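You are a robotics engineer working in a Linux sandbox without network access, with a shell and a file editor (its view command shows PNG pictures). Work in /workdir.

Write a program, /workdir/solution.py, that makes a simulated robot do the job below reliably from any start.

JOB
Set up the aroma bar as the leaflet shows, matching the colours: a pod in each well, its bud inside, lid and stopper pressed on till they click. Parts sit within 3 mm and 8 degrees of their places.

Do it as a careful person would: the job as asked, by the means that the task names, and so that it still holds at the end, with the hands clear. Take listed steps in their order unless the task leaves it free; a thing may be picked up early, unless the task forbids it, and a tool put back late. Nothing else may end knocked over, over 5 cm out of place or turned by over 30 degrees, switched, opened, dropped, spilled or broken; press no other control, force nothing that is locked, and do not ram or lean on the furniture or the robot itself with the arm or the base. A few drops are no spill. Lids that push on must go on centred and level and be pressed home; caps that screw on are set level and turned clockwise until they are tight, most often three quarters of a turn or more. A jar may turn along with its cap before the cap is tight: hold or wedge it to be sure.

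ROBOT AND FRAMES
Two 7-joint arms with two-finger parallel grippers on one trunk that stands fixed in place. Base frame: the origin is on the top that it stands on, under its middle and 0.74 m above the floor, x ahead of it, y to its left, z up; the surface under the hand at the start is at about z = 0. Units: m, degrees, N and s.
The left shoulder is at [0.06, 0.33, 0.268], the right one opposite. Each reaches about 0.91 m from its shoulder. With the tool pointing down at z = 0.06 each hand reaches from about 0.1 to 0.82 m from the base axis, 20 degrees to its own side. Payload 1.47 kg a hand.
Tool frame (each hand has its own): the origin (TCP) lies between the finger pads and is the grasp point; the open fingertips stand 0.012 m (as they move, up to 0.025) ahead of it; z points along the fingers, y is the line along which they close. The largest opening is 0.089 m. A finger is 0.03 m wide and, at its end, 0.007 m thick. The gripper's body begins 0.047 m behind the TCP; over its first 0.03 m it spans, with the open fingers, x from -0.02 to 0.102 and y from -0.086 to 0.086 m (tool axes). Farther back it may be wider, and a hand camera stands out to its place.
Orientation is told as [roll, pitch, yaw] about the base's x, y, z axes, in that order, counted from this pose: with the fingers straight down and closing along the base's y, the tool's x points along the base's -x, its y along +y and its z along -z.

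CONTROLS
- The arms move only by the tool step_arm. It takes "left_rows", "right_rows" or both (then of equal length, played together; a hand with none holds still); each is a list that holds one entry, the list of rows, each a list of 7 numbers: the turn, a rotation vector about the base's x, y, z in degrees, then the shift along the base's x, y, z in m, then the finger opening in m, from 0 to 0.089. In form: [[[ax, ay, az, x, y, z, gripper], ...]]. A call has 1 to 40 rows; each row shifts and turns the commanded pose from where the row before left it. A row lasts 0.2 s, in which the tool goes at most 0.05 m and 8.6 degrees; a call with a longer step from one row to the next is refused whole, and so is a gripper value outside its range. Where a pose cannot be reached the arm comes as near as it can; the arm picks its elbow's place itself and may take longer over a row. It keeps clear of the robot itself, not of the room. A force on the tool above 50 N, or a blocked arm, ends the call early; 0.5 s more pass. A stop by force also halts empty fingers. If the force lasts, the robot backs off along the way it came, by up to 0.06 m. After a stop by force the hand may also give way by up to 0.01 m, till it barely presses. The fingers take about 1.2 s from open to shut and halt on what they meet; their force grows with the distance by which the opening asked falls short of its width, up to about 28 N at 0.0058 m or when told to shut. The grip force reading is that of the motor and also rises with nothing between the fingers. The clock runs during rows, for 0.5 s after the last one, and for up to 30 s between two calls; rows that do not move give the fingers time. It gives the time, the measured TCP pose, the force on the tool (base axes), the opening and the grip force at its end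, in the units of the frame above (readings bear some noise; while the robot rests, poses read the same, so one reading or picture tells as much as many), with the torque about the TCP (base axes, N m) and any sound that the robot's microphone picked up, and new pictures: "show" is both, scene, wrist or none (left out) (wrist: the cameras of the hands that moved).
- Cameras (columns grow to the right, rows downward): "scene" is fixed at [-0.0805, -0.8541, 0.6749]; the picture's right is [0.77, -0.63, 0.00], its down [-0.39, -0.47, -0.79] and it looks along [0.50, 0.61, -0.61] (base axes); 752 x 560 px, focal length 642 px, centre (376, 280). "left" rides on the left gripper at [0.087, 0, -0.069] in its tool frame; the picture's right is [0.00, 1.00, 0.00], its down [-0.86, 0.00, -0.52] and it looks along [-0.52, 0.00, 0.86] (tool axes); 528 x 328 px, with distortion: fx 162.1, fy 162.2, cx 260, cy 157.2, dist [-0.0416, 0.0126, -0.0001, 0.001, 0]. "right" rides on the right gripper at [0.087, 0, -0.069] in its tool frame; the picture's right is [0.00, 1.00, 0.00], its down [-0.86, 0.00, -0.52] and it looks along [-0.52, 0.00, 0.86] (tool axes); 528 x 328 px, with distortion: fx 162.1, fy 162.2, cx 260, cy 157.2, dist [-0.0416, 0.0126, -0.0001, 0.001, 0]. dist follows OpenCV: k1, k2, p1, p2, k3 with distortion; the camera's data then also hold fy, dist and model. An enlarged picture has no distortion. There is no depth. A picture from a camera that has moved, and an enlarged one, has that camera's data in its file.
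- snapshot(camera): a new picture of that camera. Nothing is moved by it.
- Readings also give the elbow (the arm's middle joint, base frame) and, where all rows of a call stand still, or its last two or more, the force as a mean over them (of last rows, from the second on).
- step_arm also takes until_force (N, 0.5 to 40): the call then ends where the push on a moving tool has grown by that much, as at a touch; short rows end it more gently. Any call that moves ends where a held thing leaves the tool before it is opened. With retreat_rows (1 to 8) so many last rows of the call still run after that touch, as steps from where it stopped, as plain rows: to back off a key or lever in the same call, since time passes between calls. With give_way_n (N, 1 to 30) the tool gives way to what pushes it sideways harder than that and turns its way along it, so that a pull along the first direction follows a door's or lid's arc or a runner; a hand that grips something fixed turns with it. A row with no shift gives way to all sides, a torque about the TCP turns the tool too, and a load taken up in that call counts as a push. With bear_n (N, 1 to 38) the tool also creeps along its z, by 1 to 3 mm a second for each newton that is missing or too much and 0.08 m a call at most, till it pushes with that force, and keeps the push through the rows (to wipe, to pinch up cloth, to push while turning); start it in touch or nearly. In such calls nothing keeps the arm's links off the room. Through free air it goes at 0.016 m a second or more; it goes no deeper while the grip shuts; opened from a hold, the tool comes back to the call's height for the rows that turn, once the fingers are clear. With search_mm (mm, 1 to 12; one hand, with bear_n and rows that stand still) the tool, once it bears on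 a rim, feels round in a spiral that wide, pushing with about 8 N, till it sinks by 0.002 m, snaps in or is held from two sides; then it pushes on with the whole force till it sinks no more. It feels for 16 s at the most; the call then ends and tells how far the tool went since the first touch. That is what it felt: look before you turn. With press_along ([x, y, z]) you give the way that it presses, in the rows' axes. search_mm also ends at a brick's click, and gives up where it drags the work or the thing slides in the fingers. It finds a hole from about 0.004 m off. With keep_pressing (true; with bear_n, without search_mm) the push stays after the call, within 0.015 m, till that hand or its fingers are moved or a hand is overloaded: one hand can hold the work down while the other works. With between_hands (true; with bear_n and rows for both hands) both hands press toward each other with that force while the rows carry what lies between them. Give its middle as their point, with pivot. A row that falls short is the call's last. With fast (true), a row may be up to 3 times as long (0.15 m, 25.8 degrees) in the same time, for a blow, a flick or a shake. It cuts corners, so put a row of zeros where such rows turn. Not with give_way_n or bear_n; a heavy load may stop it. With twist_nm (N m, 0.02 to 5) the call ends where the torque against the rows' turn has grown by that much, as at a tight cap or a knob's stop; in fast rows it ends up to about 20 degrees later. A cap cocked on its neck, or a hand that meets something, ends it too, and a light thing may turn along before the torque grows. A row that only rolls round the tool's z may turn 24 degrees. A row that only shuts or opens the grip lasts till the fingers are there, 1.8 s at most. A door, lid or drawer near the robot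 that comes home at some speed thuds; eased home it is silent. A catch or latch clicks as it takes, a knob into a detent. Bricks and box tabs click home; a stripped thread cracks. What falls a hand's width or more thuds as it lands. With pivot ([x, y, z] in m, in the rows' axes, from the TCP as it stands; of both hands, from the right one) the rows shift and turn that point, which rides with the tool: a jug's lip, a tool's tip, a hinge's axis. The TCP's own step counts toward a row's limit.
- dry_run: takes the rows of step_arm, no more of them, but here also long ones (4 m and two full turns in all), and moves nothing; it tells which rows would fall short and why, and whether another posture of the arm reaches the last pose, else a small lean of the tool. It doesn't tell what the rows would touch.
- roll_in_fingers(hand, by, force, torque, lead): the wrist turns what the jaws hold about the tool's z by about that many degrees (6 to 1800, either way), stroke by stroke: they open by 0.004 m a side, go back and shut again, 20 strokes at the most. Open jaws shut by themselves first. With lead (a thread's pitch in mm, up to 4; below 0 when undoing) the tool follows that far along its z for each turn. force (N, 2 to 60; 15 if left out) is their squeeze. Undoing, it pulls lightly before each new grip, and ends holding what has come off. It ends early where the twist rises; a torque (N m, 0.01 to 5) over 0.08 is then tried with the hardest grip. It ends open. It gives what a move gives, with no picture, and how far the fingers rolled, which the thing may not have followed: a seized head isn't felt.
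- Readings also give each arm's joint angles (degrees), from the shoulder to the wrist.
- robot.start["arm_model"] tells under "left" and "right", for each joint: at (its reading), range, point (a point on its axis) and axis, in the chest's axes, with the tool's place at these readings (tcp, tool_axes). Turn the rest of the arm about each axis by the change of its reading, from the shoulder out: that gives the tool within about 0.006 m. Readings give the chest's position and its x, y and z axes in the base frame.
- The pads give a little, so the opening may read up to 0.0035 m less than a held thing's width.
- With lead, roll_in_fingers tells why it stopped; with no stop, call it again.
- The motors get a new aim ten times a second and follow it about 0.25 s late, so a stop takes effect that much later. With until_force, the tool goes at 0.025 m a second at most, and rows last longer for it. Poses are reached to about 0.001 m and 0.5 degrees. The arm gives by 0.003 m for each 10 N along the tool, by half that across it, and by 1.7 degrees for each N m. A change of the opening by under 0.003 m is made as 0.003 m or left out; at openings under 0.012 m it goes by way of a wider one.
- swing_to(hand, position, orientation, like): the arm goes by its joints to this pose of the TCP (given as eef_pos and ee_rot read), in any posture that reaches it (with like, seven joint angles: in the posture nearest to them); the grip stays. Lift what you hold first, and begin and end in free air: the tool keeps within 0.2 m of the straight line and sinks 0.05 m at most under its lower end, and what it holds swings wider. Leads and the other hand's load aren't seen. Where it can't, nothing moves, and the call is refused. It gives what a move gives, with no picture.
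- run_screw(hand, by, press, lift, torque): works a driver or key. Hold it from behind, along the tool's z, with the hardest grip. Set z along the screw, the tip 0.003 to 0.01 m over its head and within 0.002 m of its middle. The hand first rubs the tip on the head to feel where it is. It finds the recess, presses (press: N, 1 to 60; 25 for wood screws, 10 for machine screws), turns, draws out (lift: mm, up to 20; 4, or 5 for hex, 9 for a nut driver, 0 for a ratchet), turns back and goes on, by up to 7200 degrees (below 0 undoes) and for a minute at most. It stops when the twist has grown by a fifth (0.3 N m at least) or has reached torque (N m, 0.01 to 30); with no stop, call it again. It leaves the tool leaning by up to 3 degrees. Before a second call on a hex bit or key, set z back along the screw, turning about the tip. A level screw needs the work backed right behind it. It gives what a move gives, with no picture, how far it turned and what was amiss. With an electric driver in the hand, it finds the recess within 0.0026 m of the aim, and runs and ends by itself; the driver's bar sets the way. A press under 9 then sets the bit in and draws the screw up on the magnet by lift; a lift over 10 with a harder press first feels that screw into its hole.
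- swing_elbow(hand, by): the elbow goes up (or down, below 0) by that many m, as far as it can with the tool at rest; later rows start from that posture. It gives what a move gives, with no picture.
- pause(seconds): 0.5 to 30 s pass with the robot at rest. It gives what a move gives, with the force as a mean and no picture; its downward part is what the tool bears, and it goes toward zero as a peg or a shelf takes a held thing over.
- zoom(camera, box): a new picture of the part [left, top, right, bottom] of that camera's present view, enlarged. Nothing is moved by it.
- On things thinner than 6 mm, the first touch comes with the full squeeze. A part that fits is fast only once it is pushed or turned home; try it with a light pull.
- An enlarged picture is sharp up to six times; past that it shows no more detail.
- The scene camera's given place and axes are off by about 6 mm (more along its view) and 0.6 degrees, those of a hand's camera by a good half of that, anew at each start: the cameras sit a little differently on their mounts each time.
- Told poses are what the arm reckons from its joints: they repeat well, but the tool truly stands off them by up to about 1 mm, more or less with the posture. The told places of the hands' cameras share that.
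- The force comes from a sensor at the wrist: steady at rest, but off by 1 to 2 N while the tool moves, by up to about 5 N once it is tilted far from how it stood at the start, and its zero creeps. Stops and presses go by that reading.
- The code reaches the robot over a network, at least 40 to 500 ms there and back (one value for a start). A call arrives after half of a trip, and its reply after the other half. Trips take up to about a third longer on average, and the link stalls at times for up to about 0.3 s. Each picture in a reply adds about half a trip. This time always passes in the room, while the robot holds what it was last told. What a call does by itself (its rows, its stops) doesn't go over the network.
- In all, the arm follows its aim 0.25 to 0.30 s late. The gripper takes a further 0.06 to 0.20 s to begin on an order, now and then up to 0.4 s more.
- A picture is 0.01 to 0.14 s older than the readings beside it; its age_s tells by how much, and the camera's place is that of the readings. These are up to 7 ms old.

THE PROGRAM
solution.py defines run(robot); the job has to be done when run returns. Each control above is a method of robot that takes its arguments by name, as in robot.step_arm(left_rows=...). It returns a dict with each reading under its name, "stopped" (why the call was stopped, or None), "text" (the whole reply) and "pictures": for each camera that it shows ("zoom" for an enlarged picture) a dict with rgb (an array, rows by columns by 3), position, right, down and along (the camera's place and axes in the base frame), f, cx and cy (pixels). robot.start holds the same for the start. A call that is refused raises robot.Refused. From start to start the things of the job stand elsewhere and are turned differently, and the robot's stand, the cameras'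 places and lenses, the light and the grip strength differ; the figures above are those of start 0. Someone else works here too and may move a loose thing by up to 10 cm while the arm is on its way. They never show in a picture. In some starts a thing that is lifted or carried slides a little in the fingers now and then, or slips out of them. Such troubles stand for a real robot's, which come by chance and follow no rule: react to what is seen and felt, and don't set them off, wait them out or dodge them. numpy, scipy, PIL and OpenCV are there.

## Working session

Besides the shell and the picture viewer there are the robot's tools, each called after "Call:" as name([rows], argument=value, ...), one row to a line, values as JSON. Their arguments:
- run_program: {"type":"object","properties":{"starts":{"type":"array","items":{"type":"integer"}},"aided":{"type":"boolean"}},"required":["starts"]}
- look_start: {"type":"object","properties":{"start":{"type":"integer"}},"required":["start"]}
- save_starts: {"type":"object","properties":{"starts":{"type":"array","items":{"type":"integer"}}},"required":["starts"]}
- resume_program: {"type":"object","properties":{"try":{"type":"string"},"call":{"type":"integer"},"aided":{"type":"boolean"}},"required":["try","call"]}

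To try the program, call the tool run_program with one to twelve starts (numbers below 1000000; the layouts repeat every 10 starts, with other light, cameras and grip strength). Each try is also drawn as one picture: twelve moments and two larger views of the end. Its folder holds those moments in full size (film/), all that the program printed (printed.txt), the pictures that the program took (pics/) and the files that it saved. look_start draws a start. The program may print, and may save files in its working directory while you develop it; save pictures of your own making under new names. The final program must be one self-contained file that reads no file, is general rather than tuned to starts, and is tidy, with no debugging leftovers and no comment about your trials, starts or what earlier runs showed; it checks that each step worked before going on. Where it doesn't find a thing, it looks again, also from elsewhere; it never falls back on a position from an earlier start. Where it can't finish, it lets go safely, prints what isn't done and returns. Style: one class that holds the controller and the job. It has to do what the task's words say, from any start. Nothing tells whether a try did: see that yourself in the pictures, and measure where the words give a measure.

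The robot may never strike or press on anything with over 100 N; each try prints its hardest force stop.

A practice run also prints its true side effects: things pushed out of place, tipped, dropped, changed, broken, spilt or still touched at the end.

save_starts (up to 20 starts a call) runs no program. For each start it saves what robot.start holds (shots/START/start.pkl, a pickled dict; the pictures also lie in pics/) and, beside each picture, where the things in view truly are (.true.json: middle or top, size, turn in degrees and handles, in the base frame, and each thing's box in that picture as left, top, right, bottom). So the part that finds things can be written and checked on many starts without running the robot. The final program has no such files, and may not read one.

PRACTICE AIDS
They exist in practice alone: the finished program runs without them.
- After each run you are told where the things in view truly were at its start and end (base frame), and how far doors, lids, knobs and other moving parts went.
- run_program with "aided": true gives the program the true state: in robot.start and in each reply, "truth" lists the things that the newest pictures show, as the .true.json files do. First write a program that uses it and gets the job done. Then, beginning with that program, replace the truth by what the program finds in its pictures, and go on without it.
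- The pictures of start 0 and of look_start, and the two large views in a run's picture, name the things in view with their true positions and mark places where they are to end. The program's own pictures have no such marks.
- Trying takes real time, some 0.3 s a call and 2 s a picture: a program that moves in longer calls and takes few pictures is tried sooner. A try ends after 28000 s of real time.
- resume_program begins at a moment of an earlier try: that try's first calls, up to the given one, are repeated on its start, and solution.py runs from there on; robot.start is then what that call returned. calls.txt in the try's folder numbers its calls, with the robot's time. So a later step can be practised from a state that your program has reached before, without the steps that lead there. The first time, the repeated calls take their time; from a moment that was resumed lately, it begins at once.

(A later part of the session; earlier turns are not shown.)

```bash
cd /workdir && sed -n 420,900p core.py
```

```text
        outward = (tcp - foot) * [1, 1, 0]
        reach = np.linalg.norm(outward)
        level = self.tool_frame(self.heading_of(frame[:, 1]) - 90)
        poses = [(tcp + 0.05 * UP, frame)]
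        for radius, height in product((np.clip(reach, 0.3, 0.6), 0.28, 0.42), (tcp[2] + 0.01, 0.2, HIGH)):
            poses.append((foot + outward * radius / reach + height * UP, level))
        tcps, frames = map(np.array, zip(*poses))
        joints, strain = self.postures(self.hand, tcps, frames)
        gap = self.clearance(self.hand, joints, tcps, frames, self.load_balls(), self.held and self.held.part)
        return [pose for pose, free in zip(zip(tcps, frames, joints), np.isfinite(strain) & (gap > 0.01)) if free]

    def route(self, start, end):
        """The stops of the shortest clear way from one (TCP, frame, joints) to another."""
        def routes():
            yield [start, end]
            ways = [[start, *filter(None, pair), end]
                    for pair in product([None] + self.detours(*start[:2]), [None] + self.detours(*end[:2]))]
            yield from sorted(ways[1:], key=lambda way: sum(
                0.05 + np.linalg.norm((b[0] - a[0]) * [1, 1, 2]) for a, b in zip(way, way[1:])))

        for route in routes():
            legs = []
            for a, b in zip(route, route[1:]):
                legs.append(self.leg(a, b))
                if not legs[-1]:
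                    break
            else:
                return sum(legs, [])
        raise RuntimeError("there is no clear way for the arm")

    def travel(self, tcp, frame):
        """Takes the working hand to a pose in free air; a pose that it fails to get to is shunned from then on."""
        self.rise()
        end = (tcp, frame, self.postures(self.hand, tcp[None], frame[None])[0][0])
        try:
            for stop in self.route((*self.tool_pose(self.hand), self.joints(self.hand)), end):
                self.swing(*stop)
        except self.troubles:
            self.shunned[self.hand].append(end[2])
            raise

    def outward_pose(self, bearing, reach, pitch=0.0):
        """A high pose of the working hand, camera outward; bearings count toward the arm's own side."""
        bearing *= HANDS[self.hand]
        tcp = self.arms[self.hand].point[0] * [1, 1, 0] + self.turn(UP, bearing) @ [reach, 0, HIGH]
        return tcp, self.tool_frame(bearing + 180, pitch)

    def park(self):
        self.travel(*self.outward_pose(70, 0.42))

    def use(self, hand):
        """Makes this the working hand, once the other is out of its way."""
        if self.hand not in (None, hand):
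            self.park()
        self.hand = hand

    # ---------------------------------------------------------------- pictures

    @staticmethod
    def picture_axes(picture):
        return np.column_stack([picture["right"], picture["down"], picture["along"]])

    def look(self, point=None, radius=None):
        """An enlarged picture of the surroundings of a point, or of all that lies ahead of the fingers."""
        lens = self.lenses[self.hand]
        if point is None:
            half = lens.size / 3
            middle = np.array([lens.size[0] / 2, 0])
        else:
            tcp, frame = self.tool_pose(self.hand)
            local = lens.axes.T @ (frame.T @ (point - tcp) - lens.place)
            flat = local[:2] / local[2]
            spread = flat @ flat
            middle = lens.middle + lens.f * flat * (1 + lens.radial[0] * spread + lens.radial[1] * spread ** 2)
            half = lens.size * min(lens.f * radius * np.sqrt(1 + spread) / local[2] / lens.size[1], 0.5)
        middle = np.clip(middle, half, lens.size - half)
        box = np.round(np.r_[middle - half, middle + half]).astype(int).tolist()
        return self.view_of(self.hand, self.robot.zoom(camera=self.hand, box=box)["pictures"]["zoom"])

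    def view_of(self, hand, picture):
        rgb = cv2.GaussianBlur(np.asarray(picture["rgb"], np.float32) / 255, (0, 0), 0.7)
        return Record(hand=hand, place=np.array(picture["position"]), axes=self.picture_axes(picture),
                      f=picture["f"], middle=np.array([picture["cx"], picture["cy"]]) - 0.5,
                      size=np.array(rgb.shape[1::-1]), rgb=rgb, layers={})

    def balance_colours(self, views):
        """Takes a camera's colour cast from the nearly grey pixels of its views of the table."""
        pixels = np.vstack([view.rgb[::4, ::4].reshape(-1, 3) for view in views])
        grey = pixels[pixels.min(1) > np.maximum(0.7 * pixels.max(1), 0.1)]
        if len(grey):
            self.gains[views[0].hand] = np.median(grey[:, 1:2] / grey, 0)

    def layer(self, view, name):
        """Each pixel's hue or grain, or how much it has of a colour, of whiteness or of fine detail."""
        if name not in view.layers:
            hue, saturation, value = cv2.split(cv2.cvtColor(view.rgb * self.gains[view.hand], cv2.COLOR_RGB2HSV))
            if name == "white":
                layer = np.log(value * (1 - saturation) + 0.05)
            elif name == "hue":
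                layer = hue
            elif name == "grain":
                layer = np.log((cv2.GaussianBlur(value, (0, 0), 1.5) + 0.05) / (cv2.GaussianBlur(value, (0, 0), 6) + 0.05))
            elif name == "detail":
                layer = cv2.morphologyEx(np.log(value + 0.1), cv2.MORPH_GRADIENT, np.ones((3, 3), np.uint8))
            else:
                middle, width, weight = HUES[name]
                off = np.abs((hue - middle + 180) % 360 - 180)
                layer = np.clip(3 * (1 - off / width), 0, 1) * weight * saturation * value / (value + 0.06)
            view.layers[name] = layer.astype(np.float32)
        return view.layers[name]

    def camera(self, view):
        """Place and axes of the camera that took a view, its mounting error allowed for."""
        error = self.mount_error[view.hand]
        return view.place + view.axes @ error[:3], view.axes @ cv2.Rodrigues(error[3:])[0]

    def project(self, view, points):
        """Pixels of points, and whether each lies in the picture."""
        place, axes = self.camera(view)
        local = (points - place) @ axes
        pixels = view.middle + view.f * local[..., :2] / np.maximum(local[..., 2:], 0.01)
        return pixels, (local[..., 2] > 0.01) & ((pixels >= 0) & (pixels <= view.size - 1)).all(-1)

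    def sample(self, view, name, points):
        """A layer's values at points of the room; NaN outside the picture."""
        pixels, seen = self.project(view, points)
        index = np.rint(pixels * seen[..., None]).astype(np.int32)
        return np.where(seen, self.layer(view, name)[index[..., 1], index[..., 0]], np.nan)

    # ---------------------------------------------------------------- fitting outlines

    def pieces(self, part, eye):
        """Convex pieces that, painted in turn, show a part's colour to an eye at this place in its frame.

        Each is its points, how much of the colour behind shows through it, and how much it adds.
        """
        if part.kind == "label":
            corners = np.array([(x, y, 0) for x, y in product((-1, 1), repeat=2)]) * [*LABEL_HALF, 0]
            return [(corners + [WELLS[part.colour], LABEL_Y, PLINTH_TOP], 0, 1)]
        pieces = [(self.rings(profile), 0, 1) for profile in part.shape.outline]
        if part.kind == "lid":
            pieces.append((self.rings([(LID_WINDOW, part.shape.half if eye[2] > 0 else LID_UNDERSIDE)]), 0.1, 0))
        if part.kind == "pod" and eye[2] > POD_GLASS[0][1]:
            pieces.append((self.rings(POD_GLASS), 0.4, 0))
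            if eye[2] > part.shape.half:
                mirrored = 0.7 * self.unit(eye)[2] ** 4
                pieces.append((self.rings([(POD_BORE, part.shape.half)]), (1 - mirrored) / 0.4, mirrored))
        return pieces

    def paint(self, view, part, centre, frame):
        """How a part should look: a patch of the picture, its corner, and each piece's outline (room, picture)."""
        eye = (view.place - centre) @ frame
        pieces, outlines = self.pieces(part, eye), []
        for points, _, _ in pieces:
            points = points @ frame.T + centre
            pixels = self.project(view, points)[0].astype(np.float32)
            hull = cv2.convexHull(pixels, returnPoints=False)[:, 0]
            outlines.append((points[hull], pixels[hull]))
        rim = int(np.clip(0.005 * view.f / np.linalg.norm(eye), 3, 40))
        pixels = np.vstack([pixels for _, pixels in outlines])
        low = np.clip(pixels.min(0) - rim, 0, view.size - 1).astype(int)
        high = np.clip(pixels.max(0) + rim + 1, low + 1, view.size).astype(int)
        patch = np.zeros((high - low)[::-1], np.float32)
        for (_, kept, added), (_, pixels) in zip(pieces, outlines):
            polygon = np.rint((pixels - low) * 8).astype(np.int32)
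            inside = cv2.fillConvexPoly(np.zeros(patch.shape, np.uint8), polygon, 1, shift=3) > 0
            patch[inside] = patch[inside] * kept + added
        return Record(patch=patch, low=low, high=high, rim=rim, outlines=outlines)

    @staticmethod
    def drop(image, spots, normals):
        """How much an image's value falls across each spot, going along its normal."""
        before, after = (cv2.remap(image, (spots + way * normals).astype(np.float32), None, cv2.INTER_LINEAR,
                                   borderMode=cv2.BORDER_REPLICATE) for way in (-1.5, 1.5))
        return before - after

    def edges(self, view, part, centre, frame, span):
        """Looks across a part's expected edges, up to span either way, for where the colour changes.

        Gives points on the edges, the direction in the room that moves each across its edge, how
        far along that the edge was seen, and how clear it is (0 to 1).
        """
        place, axes = self.camera(view)
        painted = self.paint(view, part, centre, frame)
        scale = view.f / max((painted.outlines[0][0].mean(0) - place) @ axes[:, 2], 0.02)
        points, normals = [], []
        for corners, pixels in painted.outlines:
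            sides = np.roll(pixels, -1, 0) - pixels
            run = np.r_[0, np.cumsum(np.linalg.norm(sides, axis=1) + 1e-6)]
            count = int(np.clip(run[-1] / scale / 0.0015, 12, 72))
            at = np.interp((np.arange(count) + 0.5) / count * run[-1], run, np.arange(len(run)))
            side, share = at.astype(int), at[:, None] % 1
            points.append(corners[side] * (1 - share) + np.roll(corners, -1, 0)[side] * share)
            normals.append(self.unit(sides[side] @ [[0, -1], [1, 0]]))
        points, normals = np.vstack(points), np.vstack(normals)
        spots, seen = self.project(view, points)
        expected = self.drop(painted.patch, spots[:, None] - painted.low, normals[:, None])
        seen &= np.abs(expected[:, 0]) > 0.3
        normals *= np.sign(expected)
        steps = np.linspace(-1, 1, 33) * (span * scale + 2)
        drop = self.drop(self.layer(view, part.layer), spots[:, None] + steps[:, None] * normals[:, None], normals[:, None])
        drop = np.maximum(drop, 0)
        peak = np.argmax(drop * (1 - 0.6 * np.linspace(-1, 1, 33) ** 2), 1)
        near = drop ** 4 * (np.abs(steps - steps[peak, None]) < 2.5) + 1e-12
        offsets = (near * steps).sum(1) / near.sum(1) * ((points - place) @ axes[:, 2]) / view.f
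        across = np.c_[normals, -(normals * (spots - view.middle)).sum(1) / view.f] @ axes.T
        clarity = np.clip((drop[np.arange(len(peak)), peak] / np.maximum(np.abs(expected[:, 0]), 0.5) - 0.05) / 0.08, 0, 1)
        return [values[seen] for values in (points, across, offsets, clarity)]

    def fit(self, views, parts, centre, frame, slack, spans=SPANS, calibrate=False):
        """Fits the edges of parts that share one pose to views.

        slack is how far the pose may be off: along x, y, z (m) and about x, y, z (degrees). With
        calibrate, the working hand's camera mounting is fitted too. Gives middle, frame and, for
        each view, the share of the outline that lies on an edge.
        """
        prior = np.r_[slack[:3], np.radians(slack[3:]), [0.004] * 3, [0.008] * 3] * np.repeat([1, calibrate], 6)
        prior = 1 / np.maximum(prior, 1e-7) ** 2
        roughness = 0.0015 if parts[0].kind == "bud" else 0.0004
        moved = np.r_[np.zeros(6), self.mount_error[self.hand] if calibrate else np.zeros(6)]
        for span in spans:
            slopes, misses, clarities, limits = [], [], [], []
            for view in views:
                place, axes = self.camera(view)
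                edges = [self.edges(view, part, centre, frame, span) for part in parts]
                points, across, miss, clarity = map(np.concatenate, zip(*edges))
                slopes.append(np.c_[across, np.cross(points - centre, across),
                                    -across @ axes, -np.cross(points - place, across) @ axes])
                misses.append(miss)
                clarities.append(clarity)
                limits.append(roughness + 0.7 * np.linalg.norm(centre - place) / view.f)
            slope, miss, clarity = np.vstack(slopes), np.concatenate(misses), np.concatenate(clarities)
            step = np.zeros(12)
            for width in (span, span / 2, span / 4):
                weight = clarity / (1 + ((miss - slope @ step) / max(width, roughness)) ** 2) ** 2 / 0.001 ** 2
                step = np.linalg.solve(slope.T * weight @ slope + np.diag(prior),
                                       slope.T @ (weight * miss) - prior * moved)
            moved += step
            centre, frame = centre + step[:3], cv2.Rodrigues(step[3:6])[0] @ frame
            if calibrate:
                self.mount_error[self.hand] = moved[6:].copy()
        shares = [np.sum(clarity * np.exp(-0.5 * ((miss - slope @ step) / limit) ** 2)) / max(len(miss), 20)
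                  for slope, miss, clarity, limit in zip(slopes, misses, clarities, limits)]
        return centre, frame, np.array(shares)

    def overlap(self, view, part, centre, frame):
        """How well a part's colour fills its shape and stays out of the surroundings (0 to 1)."""
        painted = self.paint(view, part, centre, frame)
        (left, top), (right, bottom), patch = painted.low, painted.high, painted.patch
        if patch.max() < 0.9:
            return 0.0
        own, kindred = (self.layer(view, name)[top:bottom, left:right] for name in (part.layer, part.colour))
        around = cv2.distanceTransform((patch == 0).astype(np.uint8), cv2.DIST_L2, 3) <= painted.rim
        full = max(np.percentile(own[patch > 0.9], 60), 0.25)
        seen = np.clip(1.4 * np.where(patch > 0, own, np.maximum(own, kindred)) / full - 0.2, 0, 1) * around
        cut_off = min(1.3 * np.count_nonzero(patch) / (cv2.contourArea(painted.outlines[0][1]) + 1), 1)
        return cut_off * np.minimum(seen, patch).sum() / np.maximum(seen, patch).sum()

    # ---------------------------------------------------------------- finding things

    def probes(self, name, inset):
        """Pairs of points on a flat thing, as (layer, points where it is high, points where it is low)."""
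        def border(x, y, z=0.0):
            long, short = np.linspace(-0.85, 0.85, 6), (-0.6, 0.0, 0.6)
            spots = [(t, s) for s in (-1, 1) for t in long] + [(s, t) for s in (-1, 1) for t in short]
            return np.c_[np.array(spots) * [x, y], np.full(len(spots), z)], np.c_[np.trunc(spots), np.zeros(len(spots))]

        if name == "plinth":
            pairs = []
            for colour, x in WELLS.items():
                label, out = border(*LABEL_HALF)
                label, out = label[::2] + [x, LABEL_Y, PLINTH_TOP], out[::2]
                well = [self.rings([(radius, PLINTH_TOP)], 4) @ self.turn(UP, 45) + [x, WELL_Y, 0]
                        for radius in (0.018, 0.045)]
                pairs.append((colour, np.vstack([label - 0.003 * out, well[0]]), np.vstack([label + 0.004 * out, well[1]])))
            return pairs
        if name == "leaflet":
            lean = self.turn([1, 0, 0], 90 - LEAFLET_LEAN)
            edge, out = border(LEAFLET_HALF, LEAFLET_FACE / 2)
            edge, out = (edge + [0, LEAFLET_FACE / 2, 0]) @ lean.T, out @ lean.T
            return [("white", edge - inset * out, edge + inset * out)]
        x, y, z = SLABS[name]
        edge, out = border(x, y, 2 * z)
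        if name == "dish":
            return [("detail", edge - 0.002 * out, edge + 0.012 * out)]
        return [("wood", edge - inset * out, edge + (inset + 0.004) * out)]

    def find_flat(self, name, views, spots, yaws):
        """The pose (x, y, yaw) of the plinth, dish, block or leaflet that fits best, and its score."""
        def scores(poses, inset):
            frames, total, seen = self.turn(UP, poses[:, 2]).transpose(0, 2, 1), 0.0, 0.0
            origins = (poses * [1, 1, 0])[:, None]
            pairs = self.probes(name, inset)
            for layer, high, low in pairs:
                high, low = high @ frames + origins, low @ frames + origins
                for view in views:
                    contrast = np.clip((self.sample(view, layer, high) - self.sample(view, layer, low)) / 0.3, -1, 1)
                    total = total + np.nansum(contrast, 1) / contrast.shape[1] / len(pairs)
                    seen = seen + np.isfinite(contrast).mean(1) / len(pairs)
            return total / (seen + 0.15 * len(views))

        poses = np.array([(x, y, yaw) for (x, y), yaw in product(spots, yaws)])
        rough = np.concatenate([scores(chunk, 0.02) for chunk in np.array_split(poses, len(poses) // 4000 + 1)])
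        poses = poses[np.argsort(-rough)[:24]]
        moves = np.array(list(product((0, -1, 1), repeat=3))) * [1, 1, 350]
        for step in (0.012, 0.008, 0.006, 0.004, 0.003, 0.002, 0.001):
            trials = poses[:, None] + moves * step
            score = scores(trials.reshape(-1, 3), max(1.3 * step, 0.005)).reshape(len(poses), -1)
            poses = trials[np.arange(len(poses)), score.argmax(1)]
        return poses[score.max(1).argmax()], score.max()

    @staticmethod
    def grid(middle, half, step):
        """Spots (x, y) in a rectangle."""
        xs, ys = (np.arange(-h, h + step / 2, step) for h in np.broadcast_to(half, 2))
        return np.array(list(product(xs, ys))) + middle[:2]

    def fit_plinth(self, views, pose, calibrate=False):
        """The plinth's pose fitted to its labels, and the share of their outlines seen in each view."""
        labels = [Record(kind="label", colour=colour, layer=colour) for colour in WELLS]
        spans = (0.008, 0.006, 0.004, 0.003, 0.002, 0.0015)
        centre, frame, shares = self.fit(views, labels, pose * [1, 1, 0], self.turn(UP, pose[2]),
                                         (0.02, 0.02, 0, 0, 0, 10), spans, calibrate)
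        return np.append(centre[:2], pose[2] + self.heading_of(self.turn(UP, -pose[2]) @ frame[:, 0])), shares

    def track_plinth(self):
        """Finds the plinth again, from where the hand is or else from above, and tells whether either has moved."""
        old, labels = self.flats["plinth"], self.on_flat("plinth", [0, -0.02, PLINTH_TOP])
        pose, (share,) = self.fit_plinth([self.look(labels, 0.13)], old)
        moved = np.linalg.norm(pose[:2] - old[:2]) + 0.1 * abs(np.radians(pose[2] - old[2]))
        if moved < 0.003 and share > 0.2:
            self.flats["plinth"] = old + share ** 2 * (pose - old)
            return False
        if share < 0.45:
            choice = self.viewpoints(self.hand, labels, [15], 0.22)
            if choice:
                self.travel(*choice.poses[0])
            views = [self.look(labels, 0.25)]
            pose, _ = self.find_flat("plinth", views, self.grid(old, 0.13, 0.01), old[2] + np.arange(-45, 46, 5))
            pose, (share,) = self.fit_plinth(views, pose)
            if share < 0.3:
                raise RuntimeError("the plinth is not where it was")
        self.flats["plinth"] = pose
        return True

    def blobs(self, views, layer, smallest, largest, height):
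        """Places where a patch of one colour and of about this size is seen, those that most views agree on first."""
        rays = []
        for view in views:
            place, axes = self.camera(view)
            mask = (cv2.blur(self.layer(view, layer), (3, 3)) > 0.17).astype(np.uint8)
            for contour in cv2.findContours(mask, cv2.RETR_EXTERNAL, cv2.CHAIN_APPROX_SIMPLE)[0]:
                middle, sides, _ = cv2.minAreaRect(contour)
                way = axes @ np.append((middle - view.middle) / view.f, 1)
                depth = (height - place[2]) / min(way[2], -0.1)
                if min(sides) > 3 and smallest < max(sides) * depth / view.f < largest:
                    rays.append((view, place, self.unit(way), place + depth * way))
        places = [ray[3] for ray in rays]
        for (view_a, a, along_a, _), (view_b, b, along_b, _) in combinations(rays, 2):
            if view_a is not view_b and along_a @ along_b < 0.98:
                s, t = np.linalg.lstsq(np.c_[along_a, -along_b], b - a, rcond=None)[0]
                on_a, on_b = a + s * along_a, b + t * along_b
                if np.linalg.norm(on_a - on_b) < 0.015 and -0.015 < on_a[2] < 0.1:
                    places.append((on_a + on_b) / 2)
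        misses = np.array([np.linalg.norm(np.cross(places - place, way), axis=1) for _, place, way, _ in rays])
        votes, found = np.exp(-(misses / 0.01) ** 2) * (misses < 0.015), []
        while votes.any():
            best = votes.sum(0).argmax()
            if min(np.linalg.norm(places[best][:2] - arm.point[0, :2]) for arm in self.arms.values()) < 0.9:
                found.append(Record(centre=places[best], votes=votes[:, best].sum()))
            votes[votes[:, best] > 0] = 0
        return found

    def support_gap(self, part, centre, axis):
        """How far a part in this pose would hang over (or sink into) the surface under it."""
        levels = [0.0]
        for middle, frame, half in self.solids(part):
            level = middle[2] + (half[-1] if abs(frame[2, 2]) > 0.7 else half[0])
            if level < centre[2] and self.distance(np.append(centre[:2], middle[2]), [(middle, frame, half)]) < 0:
                levels.append(level)
        return centre[2] - self.rest_height(part, axis) - max(levels)

    def match(self, part, views, centre, axis, slack, spans=SPANS):
        """A part's pose fitted from a guess, with a score from 0 to 1."""
        centre, frame, shares = self.fit(views, [part], centre, self.frame_of(axis), slack, spans)
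        scores = [np.sqrt(share * self.overlap(view, part, centre, frame)) for view, share in zip(views, shares)]
        return Record(centre=centre, axis=frame[:, 2], score=np.mean(scores))

    def settle(self, part, views, pose):
        """The pose made level and set on its support, if it is close to that and fits as well so."""
        tilt = 90 * np.round(self.tilt_of(pose.axis) / 90)
        axis = self.turn(UP, self.heading_of(pose.axis)) @ self.turn([0, 1, 0], tilt) @ UP
        gap = self.support_gap(part, pose.centre, axis)
        if abs(tilt - self.tilt_of(pose.axis)) < 25 and abs(gap) < 0.006:
            rested = self.match(part, views, pose.centre - gap * UP, axis, (0.01, 0.01, 0, 0, 0, 20))
            if rested.score > pose.score - 0.08:
                return Record(centre=rested.centre, axis=rested.axis, score=max(rested.score, pose.score))
        doubt = min(abs(self.support_gap(part, pose.centre, pose.axis)) * 15, 0.1)
        sunk = max(0, self.rest_height(part, pose.axis) - pose.centre[2] - 0.005)
        return Record(centre=pose.centre, axis=pose.axis, score=pose.score - 0.02 - doubt - 15 * sunk)

    def guesses(self, part, views):
        """For each patch of a part's colour and size: its middle for each way up that the part may lie."""
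        shape = part.shape
        coloured = np.mean([shape.outline[0][0][1], shape.outline[0][-1][1]])
        size = 2 * max(shape.radius, shape.half)
        headings = np.arange(0, 180 if part.kind == "bud" else 360, 45.0)
        axes = [UP, -UP, *self.turn(UP, headings)[:, :, 0]]
        blobs = [blob for blob in self.blobs(views, part.layer, 0.55 * size, 1.9 * size, 0.012)
                 if not self.is_print(blob.centre)]
        return [[(blob.centre - coloured * axis, axis) for axis in axes] for blob in blobs]

    def find_part(self, part, views):
        """The best fitting pose of a loose part in close views, whichever way up it lies; None if unseen."""
        found = []
        resting = [(pose.centre, way * pose.axis) for pose in self.leads(part, views)[:2] for way in (1, -1)]
        for guesses in filter(None, [resting] + self.guesses(part, views)[:3]):
            poses = [self.match(part, views, centre, axis, (0.02, 0.02, 0.02, 15, 15, 30)) for centre, axis in guesses]
            least = max(max(pose.score for pose in poses) - 0.15, 0.3)
            found += [self.settle(part, views, pose) for pose in poses if pose.score > least]
        best = max(found, key=lambda pose: pose.score, default=None)
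        return best if best and best.score > 0.55 else None

    def leads(self, part, views):
        """Resting poses that a part seems to have in distant views, each judged on its own."""
        found = []
        for guesses in self.guesses(part, views)[:10]:
            spot = guesses[0][0]
            showing = sorted((view for view in views if self.project(view, spot)[1]),
                             key=lambda view: np.linalg.norm(view.place - spot))[:5]
            wanted, poses = (len(showing) + 1) // 2, []
            for centre, axis in guesses[:1] + guesses[2:6] if part.kind not in CLICKING else guesses[:1]:
                centre = centre - self.support_gap(part, centre, axis) * UP
                fits = [self.match(part, [view], centre, axis, (0.008, 0.008, 0, 0, 0, 30), (0.009, 0.005, 0.002))
                        for view in showing if self.overlap(view, part, centre, self.frame_of(axis)) > 0.1]
                fits = sorted(fits, key=lambda fit: -fit.score)[:wanted]
                if fits:
                    score = sum(fit.score * abs(fit.axis @ fits[0].axis) for fit in fits) / (wanted + 0.2)
                    poses.append(Record(centre=np.mean([fit.centre for fit in fits], 0), axis=fits[0].axis,
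                                        score=score - abs(self.tilt_of(axis) - part.shape.tilt) / 600))
            found += sorted(poses, key=lambda pose: -pose.score)[:1]
        return sorted((pose for pose in found if pose.score > 0.3), key=lambda pose: -pose.score)

    def is_print(self, spot):
        """Whether a patch of colour there is a picture on the leaflet, or a well or label of the plinth."""
        x, y, z = self.in_flat("leaflet", spot)
        if abs(x) < LEAFLET_HALF and z * np.tan(np.radians(LEAFLET_LEAN)) - 0.006 < y < 0.3:
            return True
        x, y, z = self.in_flat("plinth", spot)
        return abs(x) < SLABS["plinth"][0] and abs(y) < SLABS["plinth"][1] and z < PLINTH_TOP + 0.004

    def survey(self):
        """Looks the whole table over from above with both hands and maps what is on it."""
        views = []
        for hand in sorted(HANDS, key=lambda hand: hand != self.hand):
            self.use(hand)
            self.rise()
            self.set_opening(0.014)
            for lookout in LOOKOUTS:
                self.travel(*self.outward_pose(*lookout))
                views.append(self.look())
            self.balance_colours(views[-len(LOOKOUTS):][:3])
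        self.map_flats(views)
        self.use(min(HANDS, key=lambda hand: np.linalg.norm(self.flats["plinth"][:2] - self.arms[hand].point[0, :2])))
        self.calibrate()
        self.map_parts(views, [part for part in self.parts if not part.placed])
        self.map_rest(views)

    def map_flats(self, views):
        """Finds the plinth and the leaflet in distant views."""
        middles = [blob.centre[:2] for blob in self.blobs(views, "orange", 0.03, 0.15, PLINTH_TOP)[:12]]
        spots = np.vstack([self.grid(middle, 0.04, 0.02) for middle in middles] or [self.grid(*TABLE, 0.025)])
        for name, spots, yaws in (("plinth", spots, np.arange(0, 360, 8)),
                                  ("leaflet", self.grid(*TABLE, 0.025), np.arange(-200, 21, 8))):
            pose, score = self.find_flat(name, views, spots, yaws)
            if score > 0.15:
                self.flats[name] = pose
            elif name not in self.flats:
                raise RuntimeError(f"the {name} was not found")

    def map_parts(self, views, parts):
```

```bash
cd /workdir && sed -n 900,1250p core.py
```

```text
    def map_parts(self, views, parts):
        """Gives each of these parts the place that fits it best and that no other part fits better."""
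        for part in parts:
            part.pose = None
        claims = [(part, pose) for part in parts for pose in self.leads(part, views)]
        for part, pose in claims:
            pose.score -= 0.1 * sum(np.linalg.norm((pose.centre - spot)[:2]) < 0.02 for spot in part.missed_at)
        for part, pose in sorted(claims, key=lambda claim: -claim[1].score - 10 * claim[0].shape.radius):
            taken = [(other.pose.centre, 0.85 * (other.shape.radius + part.shape.radius))
                     for other in self.parts if other.pose and other.colour == part.colour and not other.placed]
            free = all(np.linalg.norm((pose.centre - spot)[:2]) > room for spot, room in taken)
            if free and pose.score > 0.3 and not part.pose:
                part.pose = pose

    def map_rest(self, views):
        """Finds the block, the dish and whatever else the fingers have to keep clear of."""
        buds = [part.pose.centre for part in self.parts if part.kind == "bud" and part.pose and not part.placed]
        near = self.flats.get("dish", np.median(buds or [TABLE[0]], 0))
        for name, spots, step in (("block", self.grid(*TABLE, 0.025), 20), ("dish", self.grid(near, 0.1, 0.008), 6)):
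            pose, score = self.find_flat(name, views, spots, np.arange(0, 180, step))
            if score > 0.1:
                self.flats[name] = pose
        self.clutter = []
        for colour in WELLS:
            for blob in self.blobs(views, colour, 0.04, 0.13, 0.03):
                foot = np.append(blob.centre[:2], 0.003)
                if blob.votes > 1.3 and self.distance(foot, self.solids()) > 0.02 and not self.is_print(foot):
                    self.clutter.append(foot[:2])
        if self.table is None:
            known = [part.pose.centre[:2] for part in self.parts if part.pose]
            known += [pose[:2] for pose in self.flats.values()] + [arm.point[0, :2] for arm in self.arms.values()]
            self.table = cv2.convexHull(np.array(known, np.float32))

    def viewpoints(self, hand, point, angles, height, yaws=YAWS, part=None):
        """The cheapest poses, all turned alike, that show a point at these angles off the tool's axis."""
        lens, choices = self.lenses[hand], []
        radius = part.shape.radius + 0.004 if part else 0.02
        start = 1.5 * (radius + max(POD_RIM - point[2], 0) * (point[2] > PLINTH_TOP + 0.01))
        for pitch in (0, 15, -15, 30, -30):
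            frames = self.tool_frame(yaws, pitch)
            low = self.lifted(np.tile(point, (len(yaws), 1)), frames, self.hand_balls(FULL_OPENING), height)
            stages, hidden = [], 0.0
            for index, angle in enumerate(angles):
                sight = frames @ self.turn([0, 1, 0], -np.clip(angle + pitch, 18 * index, 38 + 18 * index)) @ UP
                rise = low[:, 2] + (frames @ lens.place)[:, 2] - point[2]
                cameras = point + sight * (rise / sight[:, 2])[:, None]
                stages.append((cameras - frames @ lens.place, frames, FULL_OPENING, None))
                line = point - sight[:, None] * np.linspace(start, 0.2, 18)[:, None]
                gap = self.distance(line, self.solids(part) + self.robot_solids()).min(1)
                hidden = hidden + 5 * np.clip(1 - gap / radius, 0, 2)
            choices.append(self.best_choice(hand, stages, extra=hidden + abs(pitch) / 10))
            if choices[-1] and choices[-1].cost < 3:
                break
        return self.cheapest(choices)

    def calibrate(self):
        """Finds how the working hand's camera sits on its mount, from views of the plinth from all sides."""
        for _ in range(3):
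            if self.hand in self.calibrated:
                return
            self.set_opening(FULL_OPENING)
            shoulder = self.arms[self.hand].point[0]
            labels = [self.on_flat("plinth", [x, LABEL_Y, PLINTH_TOP]) for x in WELLS.values()]
            outward = self.heading_of(labels[1] - shoulder) + 180
            views = []
            for turned, height in ((-120, 0.1), (-40, 0.17), (40, 0.09), (120, 0.15)):
                yaws = outward + turned + np.array([0.0, -15, 15, -30, 30])
                choices = (self.viewpoints(self.hand, labels[index], [angle], height, yaws)
                           for index, angle in product((1, 0, 2), (18, 0, 35)))
                choice = next(filter(None, choices), None)
                if choice:
                    self.travel(*choice.poses[0])
                    views.append(self.look(labels[1], 0.12))
            if len(views) < 2:
                break
            old = self.flats["plinth"]
            pose, _ = self.find_flat("plinth", views[-1:], self.grid(old, 0.12, 0.01), old[2] + np.arange(-40, 41, 5))
            pose, shares = self.fit_plinth(views, pose, calibrate=True)
            if shares.min() > 0.3:
                self.flats["plinth"] = pose
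                break
            self.mount_error[self.hand] = np.zeros(6)
        self.calibrated.add(self.hand)

    def inspect(self, part, angles, height, radius, preferred=None):
        """Views, at these angles off the vertical, of the surroundings of where a part is thought to be."""
        choices = [self.viewpoints(hand, part.pose.centre, angles, height, part=part) for hand in HANDS]
        choice = min(filter(None, choices), key=lambda choice: choice.cost + 3 * (choice.hand != preferred), default=None)
        if not choice:
            return []
        self.use(choice.hand)
        self.calibrate()
        self.rise()
        if self.opening[self.hand] < FULL_OPENING:
            self.set_opening(FULL_OPENING)
        views = []
        for pose in choice.poses:
            self.travel(*pose)
            views.append(self.look(part.pose.centre, radius))
        return views

    def is_near_seat(self, part):
        return np.linalg.norm((part.pose.centre - self.seat_of(part).centre)[:2]) < 0.025

    def is_seated(self, part, views):
        """Whether close views show a pod, lid or stopper in its place, centred and level."""
        seat = self.seat_of(part)
        pose = self.match(part, views, seat.centre + 0.001 * UP, UP, (0.003, 0.003, 0.003, 4, 4, 0))
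        off = pose.centre - seat.centre
        return pose.score > 0.5 and np.hypot(*off[:2]) < 0.003 and abs(off[2]) < 0.0038 and self.tilt_of(pose.axis) < 6

    def bud_top(self, part, views):
        """The top of a bud inside its pod, or None if the pod is empty.

        The bud differs from the pod's floor in hue; its height is where its grain matches in both views.
        """
        flat = self.grid(np.zeros(2), 0.021, 0.0005).reshape(85, 85, 2)
        points = np.dstack([flat, np.zeros(flat.shape[:2])]) + self.seat_of(part).centre
        inside = np.linalg.norm(flat, axis=2) < 0.0205
        pod_hue, bud_hue = HUES[part.colour][0], HUES[part.layer][0]
        hue = ((self.sample(views[0], "hue", points) - pod_hue + 180) % 360 - 180) * np.sign(bud_hue - pod_hue)
        hue = cv2.medianBlur(np.nan_to_num(hue).astype(np.float32), 5)
        floor, bud = np.percentile(hue[inside], (25, 88))
        patch = cv2.morphologyEx((inside & (hue > (floor + bud) / 2)).astype(np.uint8), cv2.MORPH_OPEN, np.ones((7, 7))) > 0
        if bud - floor < 4.5 or patch.sum() < 400:
            return None
        sight, rises = self.camera(views[0])[0] - points, np.arange(0, 0.032, 0.001)
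        levels = points + np.multiply.outer(rises, sight / sight[..., 2:])
        first = np.nan_to_num(self.sample(views[0], "grain", points)) * patch
        second = np.nan_to_num(self.sample(views[1], "grain", levels)) * patch
        both, one, other = (gaussian_filter(a * b, (0, 8, 8)) for a, b in
                            ((first, second), (first[None], first), (second, second)))
        likeness = (both / np.sqrt(one * other + 1e-12))[:, patch]
        sure = likeness.max(0) >= np.percentile(likeness.max(0), 30)
        part.dbg = (round(float(bud - floor), 1), int(patch.sum()), np.round(np.percentile(rises[likeness.argmax(0)][sure], (10, 50, 75, 90)) * 1000 + 43), round(float(np.median(likeness.max(0))), 2))
        return points[patch].mean(0) + np.percentile(rises[likeness.argmax(0)][sure], 75) * UP

    def locate(self, part):
        """Finds a part's exact pose where it was last seen, else round there, else anywhere.

        Tells whether it sits in its place.
        """
        for search in ("around", "around", "everywhere", None):
            if part.pose:
                near_seat = self.is_near_seat(part)
                in_pod = near_seat and part.kind == "bud"
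                move = None if near_seat else self.plan_to_seat(part)
                if near_seat:
                    part.pose = self.seat_of(part)
                views = self.inspect(part, (0, 18) if in_pod else (8, 42), 0.06, part.shape.radius + 0.03,
                                     move and move.hand)
                if views and near_seat:
                    top = self.bud_top(part, views) if in_pod else None
                    if top is not None:
                        part.pose = Record(centre=top - 0.014 * UP, axis=UP)
                        return top[2] < BUD_ROOM
                    if not in_pod and self.is_seated(part, views):
                        return True
                    if self.track_plinth():
                        part.pose = self.seat_of(part)
                        continue
                pose = self.find_part(part, views)
                if pose:
                    part.pose = pose
                    self.clutter = [spot for spot in self.clutter if np.linalg.norm(spot - pose.centre[:2]) > 0.03]
                    return False
                part.missed_at.append(part.pose.centre)
            if search == "around" and part.pose:
                self.map_parts(self.inspect(part, (0, 24), 0.2, 0.22), [part])
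            elif search == "everywhere":
                self.survey()
        raise RuntimeError("it was not found")

    # ---------------------------------------------------------------- planning grips

    def grip_spot(self, part, axis, limits, bias):
        """Where in the tool frame a part's middle is best held, or None.

        axis is the part's axis in the tool frame. Each limit is the upward direction in that frame
        and how far below the part's middle the fingertips' corners may then reach. bias moves the
        part toward one edge of the pads.
        """
        spots = self.grid(np.zeros(2), 0.025, 0.0005)
        spots = np.c_[spots[:, 0], np.zeros(len(spots)), spots[:, 1]]
        for up, reach in limits:
            spots = spots[FINGER_HALF_WIDTH * abs(up[0]) + part.shape.radius * abs(up[1]) + spots @ up <= reach + 1e-6]
        if not len(spots):
            return None
        wall = spots[:, None] + np.linspace(*part.shape.wall, 25)[:, None] * axis
        inside = np.minimum(FINGER_HALF_WIDTH - np.abs(wall[..., 0]), np.minimum(-wall[..., 2], 0.034 + wall[..., 2]))
        hold = np.sqrt(np.clip(inside / 0.008, 0, 1)).mean(1)
        best = np.argmax(hold - (100 if bias else 3) * np.abs(spots[:, 0] - bias))
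        return spots[best] + self.tip_length(2 * part.shape.radius) * UP if hold[best] > 0.15 else None

    def put_choice(self, hand, grip, goal, start=None, yaws=YAWS, extra=0.0):
        """The best turn about the vertical for setting a part's middle at a goal.

        A grip is a part, its middle and axis in the tool frame, and the tool frame for setting it down.
        """
        part, stages = grip.part, []
        for grip in [grip] + self.righting_grip(part, grip.frame @ grip.axis):
            frames = self.turn(UP, yaws) @ grip.frame
            tcps = goal - frames @ grip.centre
            opening = 2 * part.shape.radius + 0.01
            balls = np.vstack([self.hand_balls(opening), self.part_balls(part, grip)])
            stages += [(self.lifted(tcps, frames, balls, 0.045), frames, opening, part),
                       (tcps + 0.004 * UP, frames, opening, part)]
        return self.best_choice(hand, stages, start, extra)

    def approaches(self, axis, tilt):
        """Ways to take a part and turn its axis to this tilt: (cost, tool frames to take it, to set it down)."""
        change, heading = tilt - self.tilt_of(axis), self.heading_of(axis)
        sizes = (0, 10, 20, 30) if abs(change) < 20 else np.array([0.39, 0.33, 0.45]) * change
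        for rank, size in enumerate(sizes):
            for pitch in {size, -size}:
                if abs(change) < 20 and abs(axis[2]) > 0.95:
                    set_down = self.tool_frame(YAWS, pitch)
                    yield 1.2 * rank, self.turn(self.frame_of(axis)[:, 1], -change) @ set_down, set_down
                    continue
                for way in (1, -1):
                    yaws = heading + 90 - 90 * way + (YAWS if abs(axis[2]) > 0.998 else np.zeros(1))
                    if abs(pitch - way * change) < 72:
                        yield 1.2 * rank, self.tool_frame(yaws, pitch - way * change), self.tool_frame(yaws, pitch)

    def plan_move(self, part, tilt, reach, goals):
        """The cheapest grip with which a hand can take a part and set it, with its axis at this tilt, on a goal.

        goals gives each hand's possible places for the part's middle.
        """
        pose, shape, best = part.pose, part.shape, None
        for (cost, frames, set_down), bias, play in product(self.approaches(pose.axis, tilt),
                                                            (0, 0.008, -0.008), (0.016, 0.008)):
            cost += 2.0 * bool(bias) + 2.0 * (play < 0.01)
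            if best and cost + 1.0 > best.cost:
                continue
            axis = frames[0].T @ pose.axis
            limits = [(frame[2], self.rest_height(part, pose.axis) - 0.0025) for frame in frames]
            spot = self.grip_spot(part, axis, limits + [(set_down[0][2], reach)], bias)
            if spot is None:
                continue
            opening = 2 * shape.radius + play + 0.003 * (part.kind == "bud")
            tcps = pose.centre - frames @ spot
            balls = np.vstack([self.hand_balls(opening), self.part_balls(part, Record(centre=spot, axis=axis))])
            lifts = self.lifted(tcps, frames, balls, 0.04) - tcps
            lifts -= 0.06 * self.unit(frames[:, :, 2] * [1, 1, 0]) * self.meets_robot(part, lifts)[:, None]
            stages = [(tcps + share * lifts, frames, opening, part) for share in (1, 0.4, 0)]
            for hand in goals:
                take = self.best_choice(hand, stages, extra=np.where(self.meets_robot(part, lifts), np.inf, cost))
                if not take:
                    continue
                take.opening = opening
                take.grip = Record(part=part, centre=spot, axis=axis, frame=set_down[take.index])
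                for goal in goals[hand]:
                    put = self.put_choice(hand, take.grip, goal, take.joints)
                    if put:
                        take.goal, take.cost = goal, take.cost + put.cost
                        best = self.cheapest([best, take])
                        break
        return best

    def meets_robot(self, part, lifts):
        """For each of these shifts of a part, whether it would bring the part against the robot's trunk."""
        path = part.pose.centre + np.multiply.outer(np.linspace(0.2, 1, 5), lifts)
        return self.distance(path, self.robot_solids()[:3]).min(0) < np.hypot(part.shape.radius, part.shape.half) + 0.003

    def righting_grip(self, part, axis):
        """The grip (in a list) that will stand a part up from its side; none if it is not to lie so."""
        if part.shape.tilt or abs(axis[2]) > 0.7:
            return []
        frame = self.tool_frame(self.heading_of(axis), 55)
        centre = self.tip_length(2 * part.shape.radius) * UP - 0.006 * frame[2]
        return [Record(part=part, centre=centre, axis=frame.T @ axis, frame=frame)]

    def release_point(self, part):
        """Where a part's middle is when it is let go; the fingers do not fit into a pod."""
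        centre = self.seat_of(part).centre
        if part.kind == "bud":
            centre[2] = POD_RIM + part.shape.reach + 0.0015
        return centre

    def plan_to_seat(self, part):
        if abs(self.tilt_of(part.pose.axis) - part.shape.tilt) >= 20:
            return None
        return self.plan_move(part, part.shape.tilt, part.shape.reach, {hand: [self.release_point(part)] for hand in HANDS})

    def free_spots(self, part, hands):
        """A few roomy places on the table, near the part, that these hands reach with ease."""
        spots = self.grid(*TABLE, 0.02)
        spots = spots[[cv2.pointPolygonTest(self.table, spot, False) > 0 for spot in spots.tolist()]]
        spots = np.c_[spots, np.zeros(len(spots))]
        room = self.distance(spots + 0.005 * UP, self.solids(part) + self.robot_solids())
        cost = np.linalg.norm(spots - part.pose.centre, axis=1) - 6 * np.minimum(room, 0.11)
        for hand in hands:
            reach = np.linalg.norm((spots - self.arms[hand].point[0])[:, :2], axis=1)
            cost += 8 * np.maximum(np.abs(reach - 0.46) - 0.16, 0)
        chosen = []
        for index in np.argsort(cost):
            if room[index] > part.shape.radius + 0.02 and all(np.linalg.norm(spots[index] - s) > 0.05 for s in chosen):
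                chosen.append(spots[index])
        return chosen[:5]

    def plan_to_table(self, part):
        """A move to a free place: one that turns the part toward its right way up if possible, else a plain one."""
        now, wanted = self.tilt_of(part.pose.axis), part.shape.tilt
        if abs(now - wanted) > 115:
            wanted = 105 if part.kind == "stopper" else 90
        for tilt in dict.fromkeys((wanted, 90 * round(now / 90))):
            height = self.rest_height(part, self.turn([0, 1, 0], tilt) @ UP)
            hand_over = abs(now - part.shape.tilt) < 20
            goals = {hand: [spot + height * UP for spot in self.free_spots(part, HANDS if hand_over else [hand])]
                     for hand in HANDS}
            move = self.plan_move(part, tilt, height - 0.002, goals)
            if move:
                return move
        raise RuntimeError("no hand can get hold of it")

    def plan_out_of_pod(self, part):
        """A move that takes a bud, which stands on end in its pod, by its tip and lays it on the table."""
        frames, opening = self.tool_frame(YAWS), 0.04
        tcp = np.append(part.pose.centre[:2], POD_RIM + 0.0005 + self.tip_length(2 * part.shape.radius))
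        stages = [(np.tile(tcp + lift * UP, (len(YAWS), 1)), frames, opening, part) for lift in (0.05, 0.01)]
        move = self.cheapest(self.best_choice(hand, stages) for hand in HANDS)
        if not move:
            raise RuntimeError("it stands on end in its pod, out of reach")
        frame = frames[move.index]
        move.poses.append((tcp, frame))
        move.opening = opening
        move.grip = Record(part=part, centre=frame.T @ (part.pose.centre - tcp), axis=-UP, frame=self.tool_frame(0, 35))
        return move

    # ---------------------------------------------------------------- handling parts

    def last_look(self, part, pose):
        """Makes sure, just before touching a part, that nobody has moved it."""
        views = [self.look(pose.centre, part.shape.radius + 0.025)]
        seen = self.match(part, views, pose.centre, pose.axis, (0.003, 0.003, 0, 0, 0, 0))
        if seen.score < 0.4 or np.linalg.norm(seen.centre - pose.centre) > 0.005:
            raise RuntimeError("it is no longer where it was seen")

    def take(self, part, move):
        """Picks a part up as planned."""
        self.use(move.hand)
        self.calibrate()
        (hover, frame), (above, _), (target, _) = move.poses
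        self.travel(hover, frame)
        if not self.is_near_seat(part):
            self.last_look(part, part.pose)
        self.set_opening(move.opening)
        if not self.shift(above, until_force=6):
            self.shift(target, 0.002 if part.kind == "bud" else 0.004, until_force=4)
        arrived = np.linalg.norm(self.reading("eef_pos") - target) < 0.003
```

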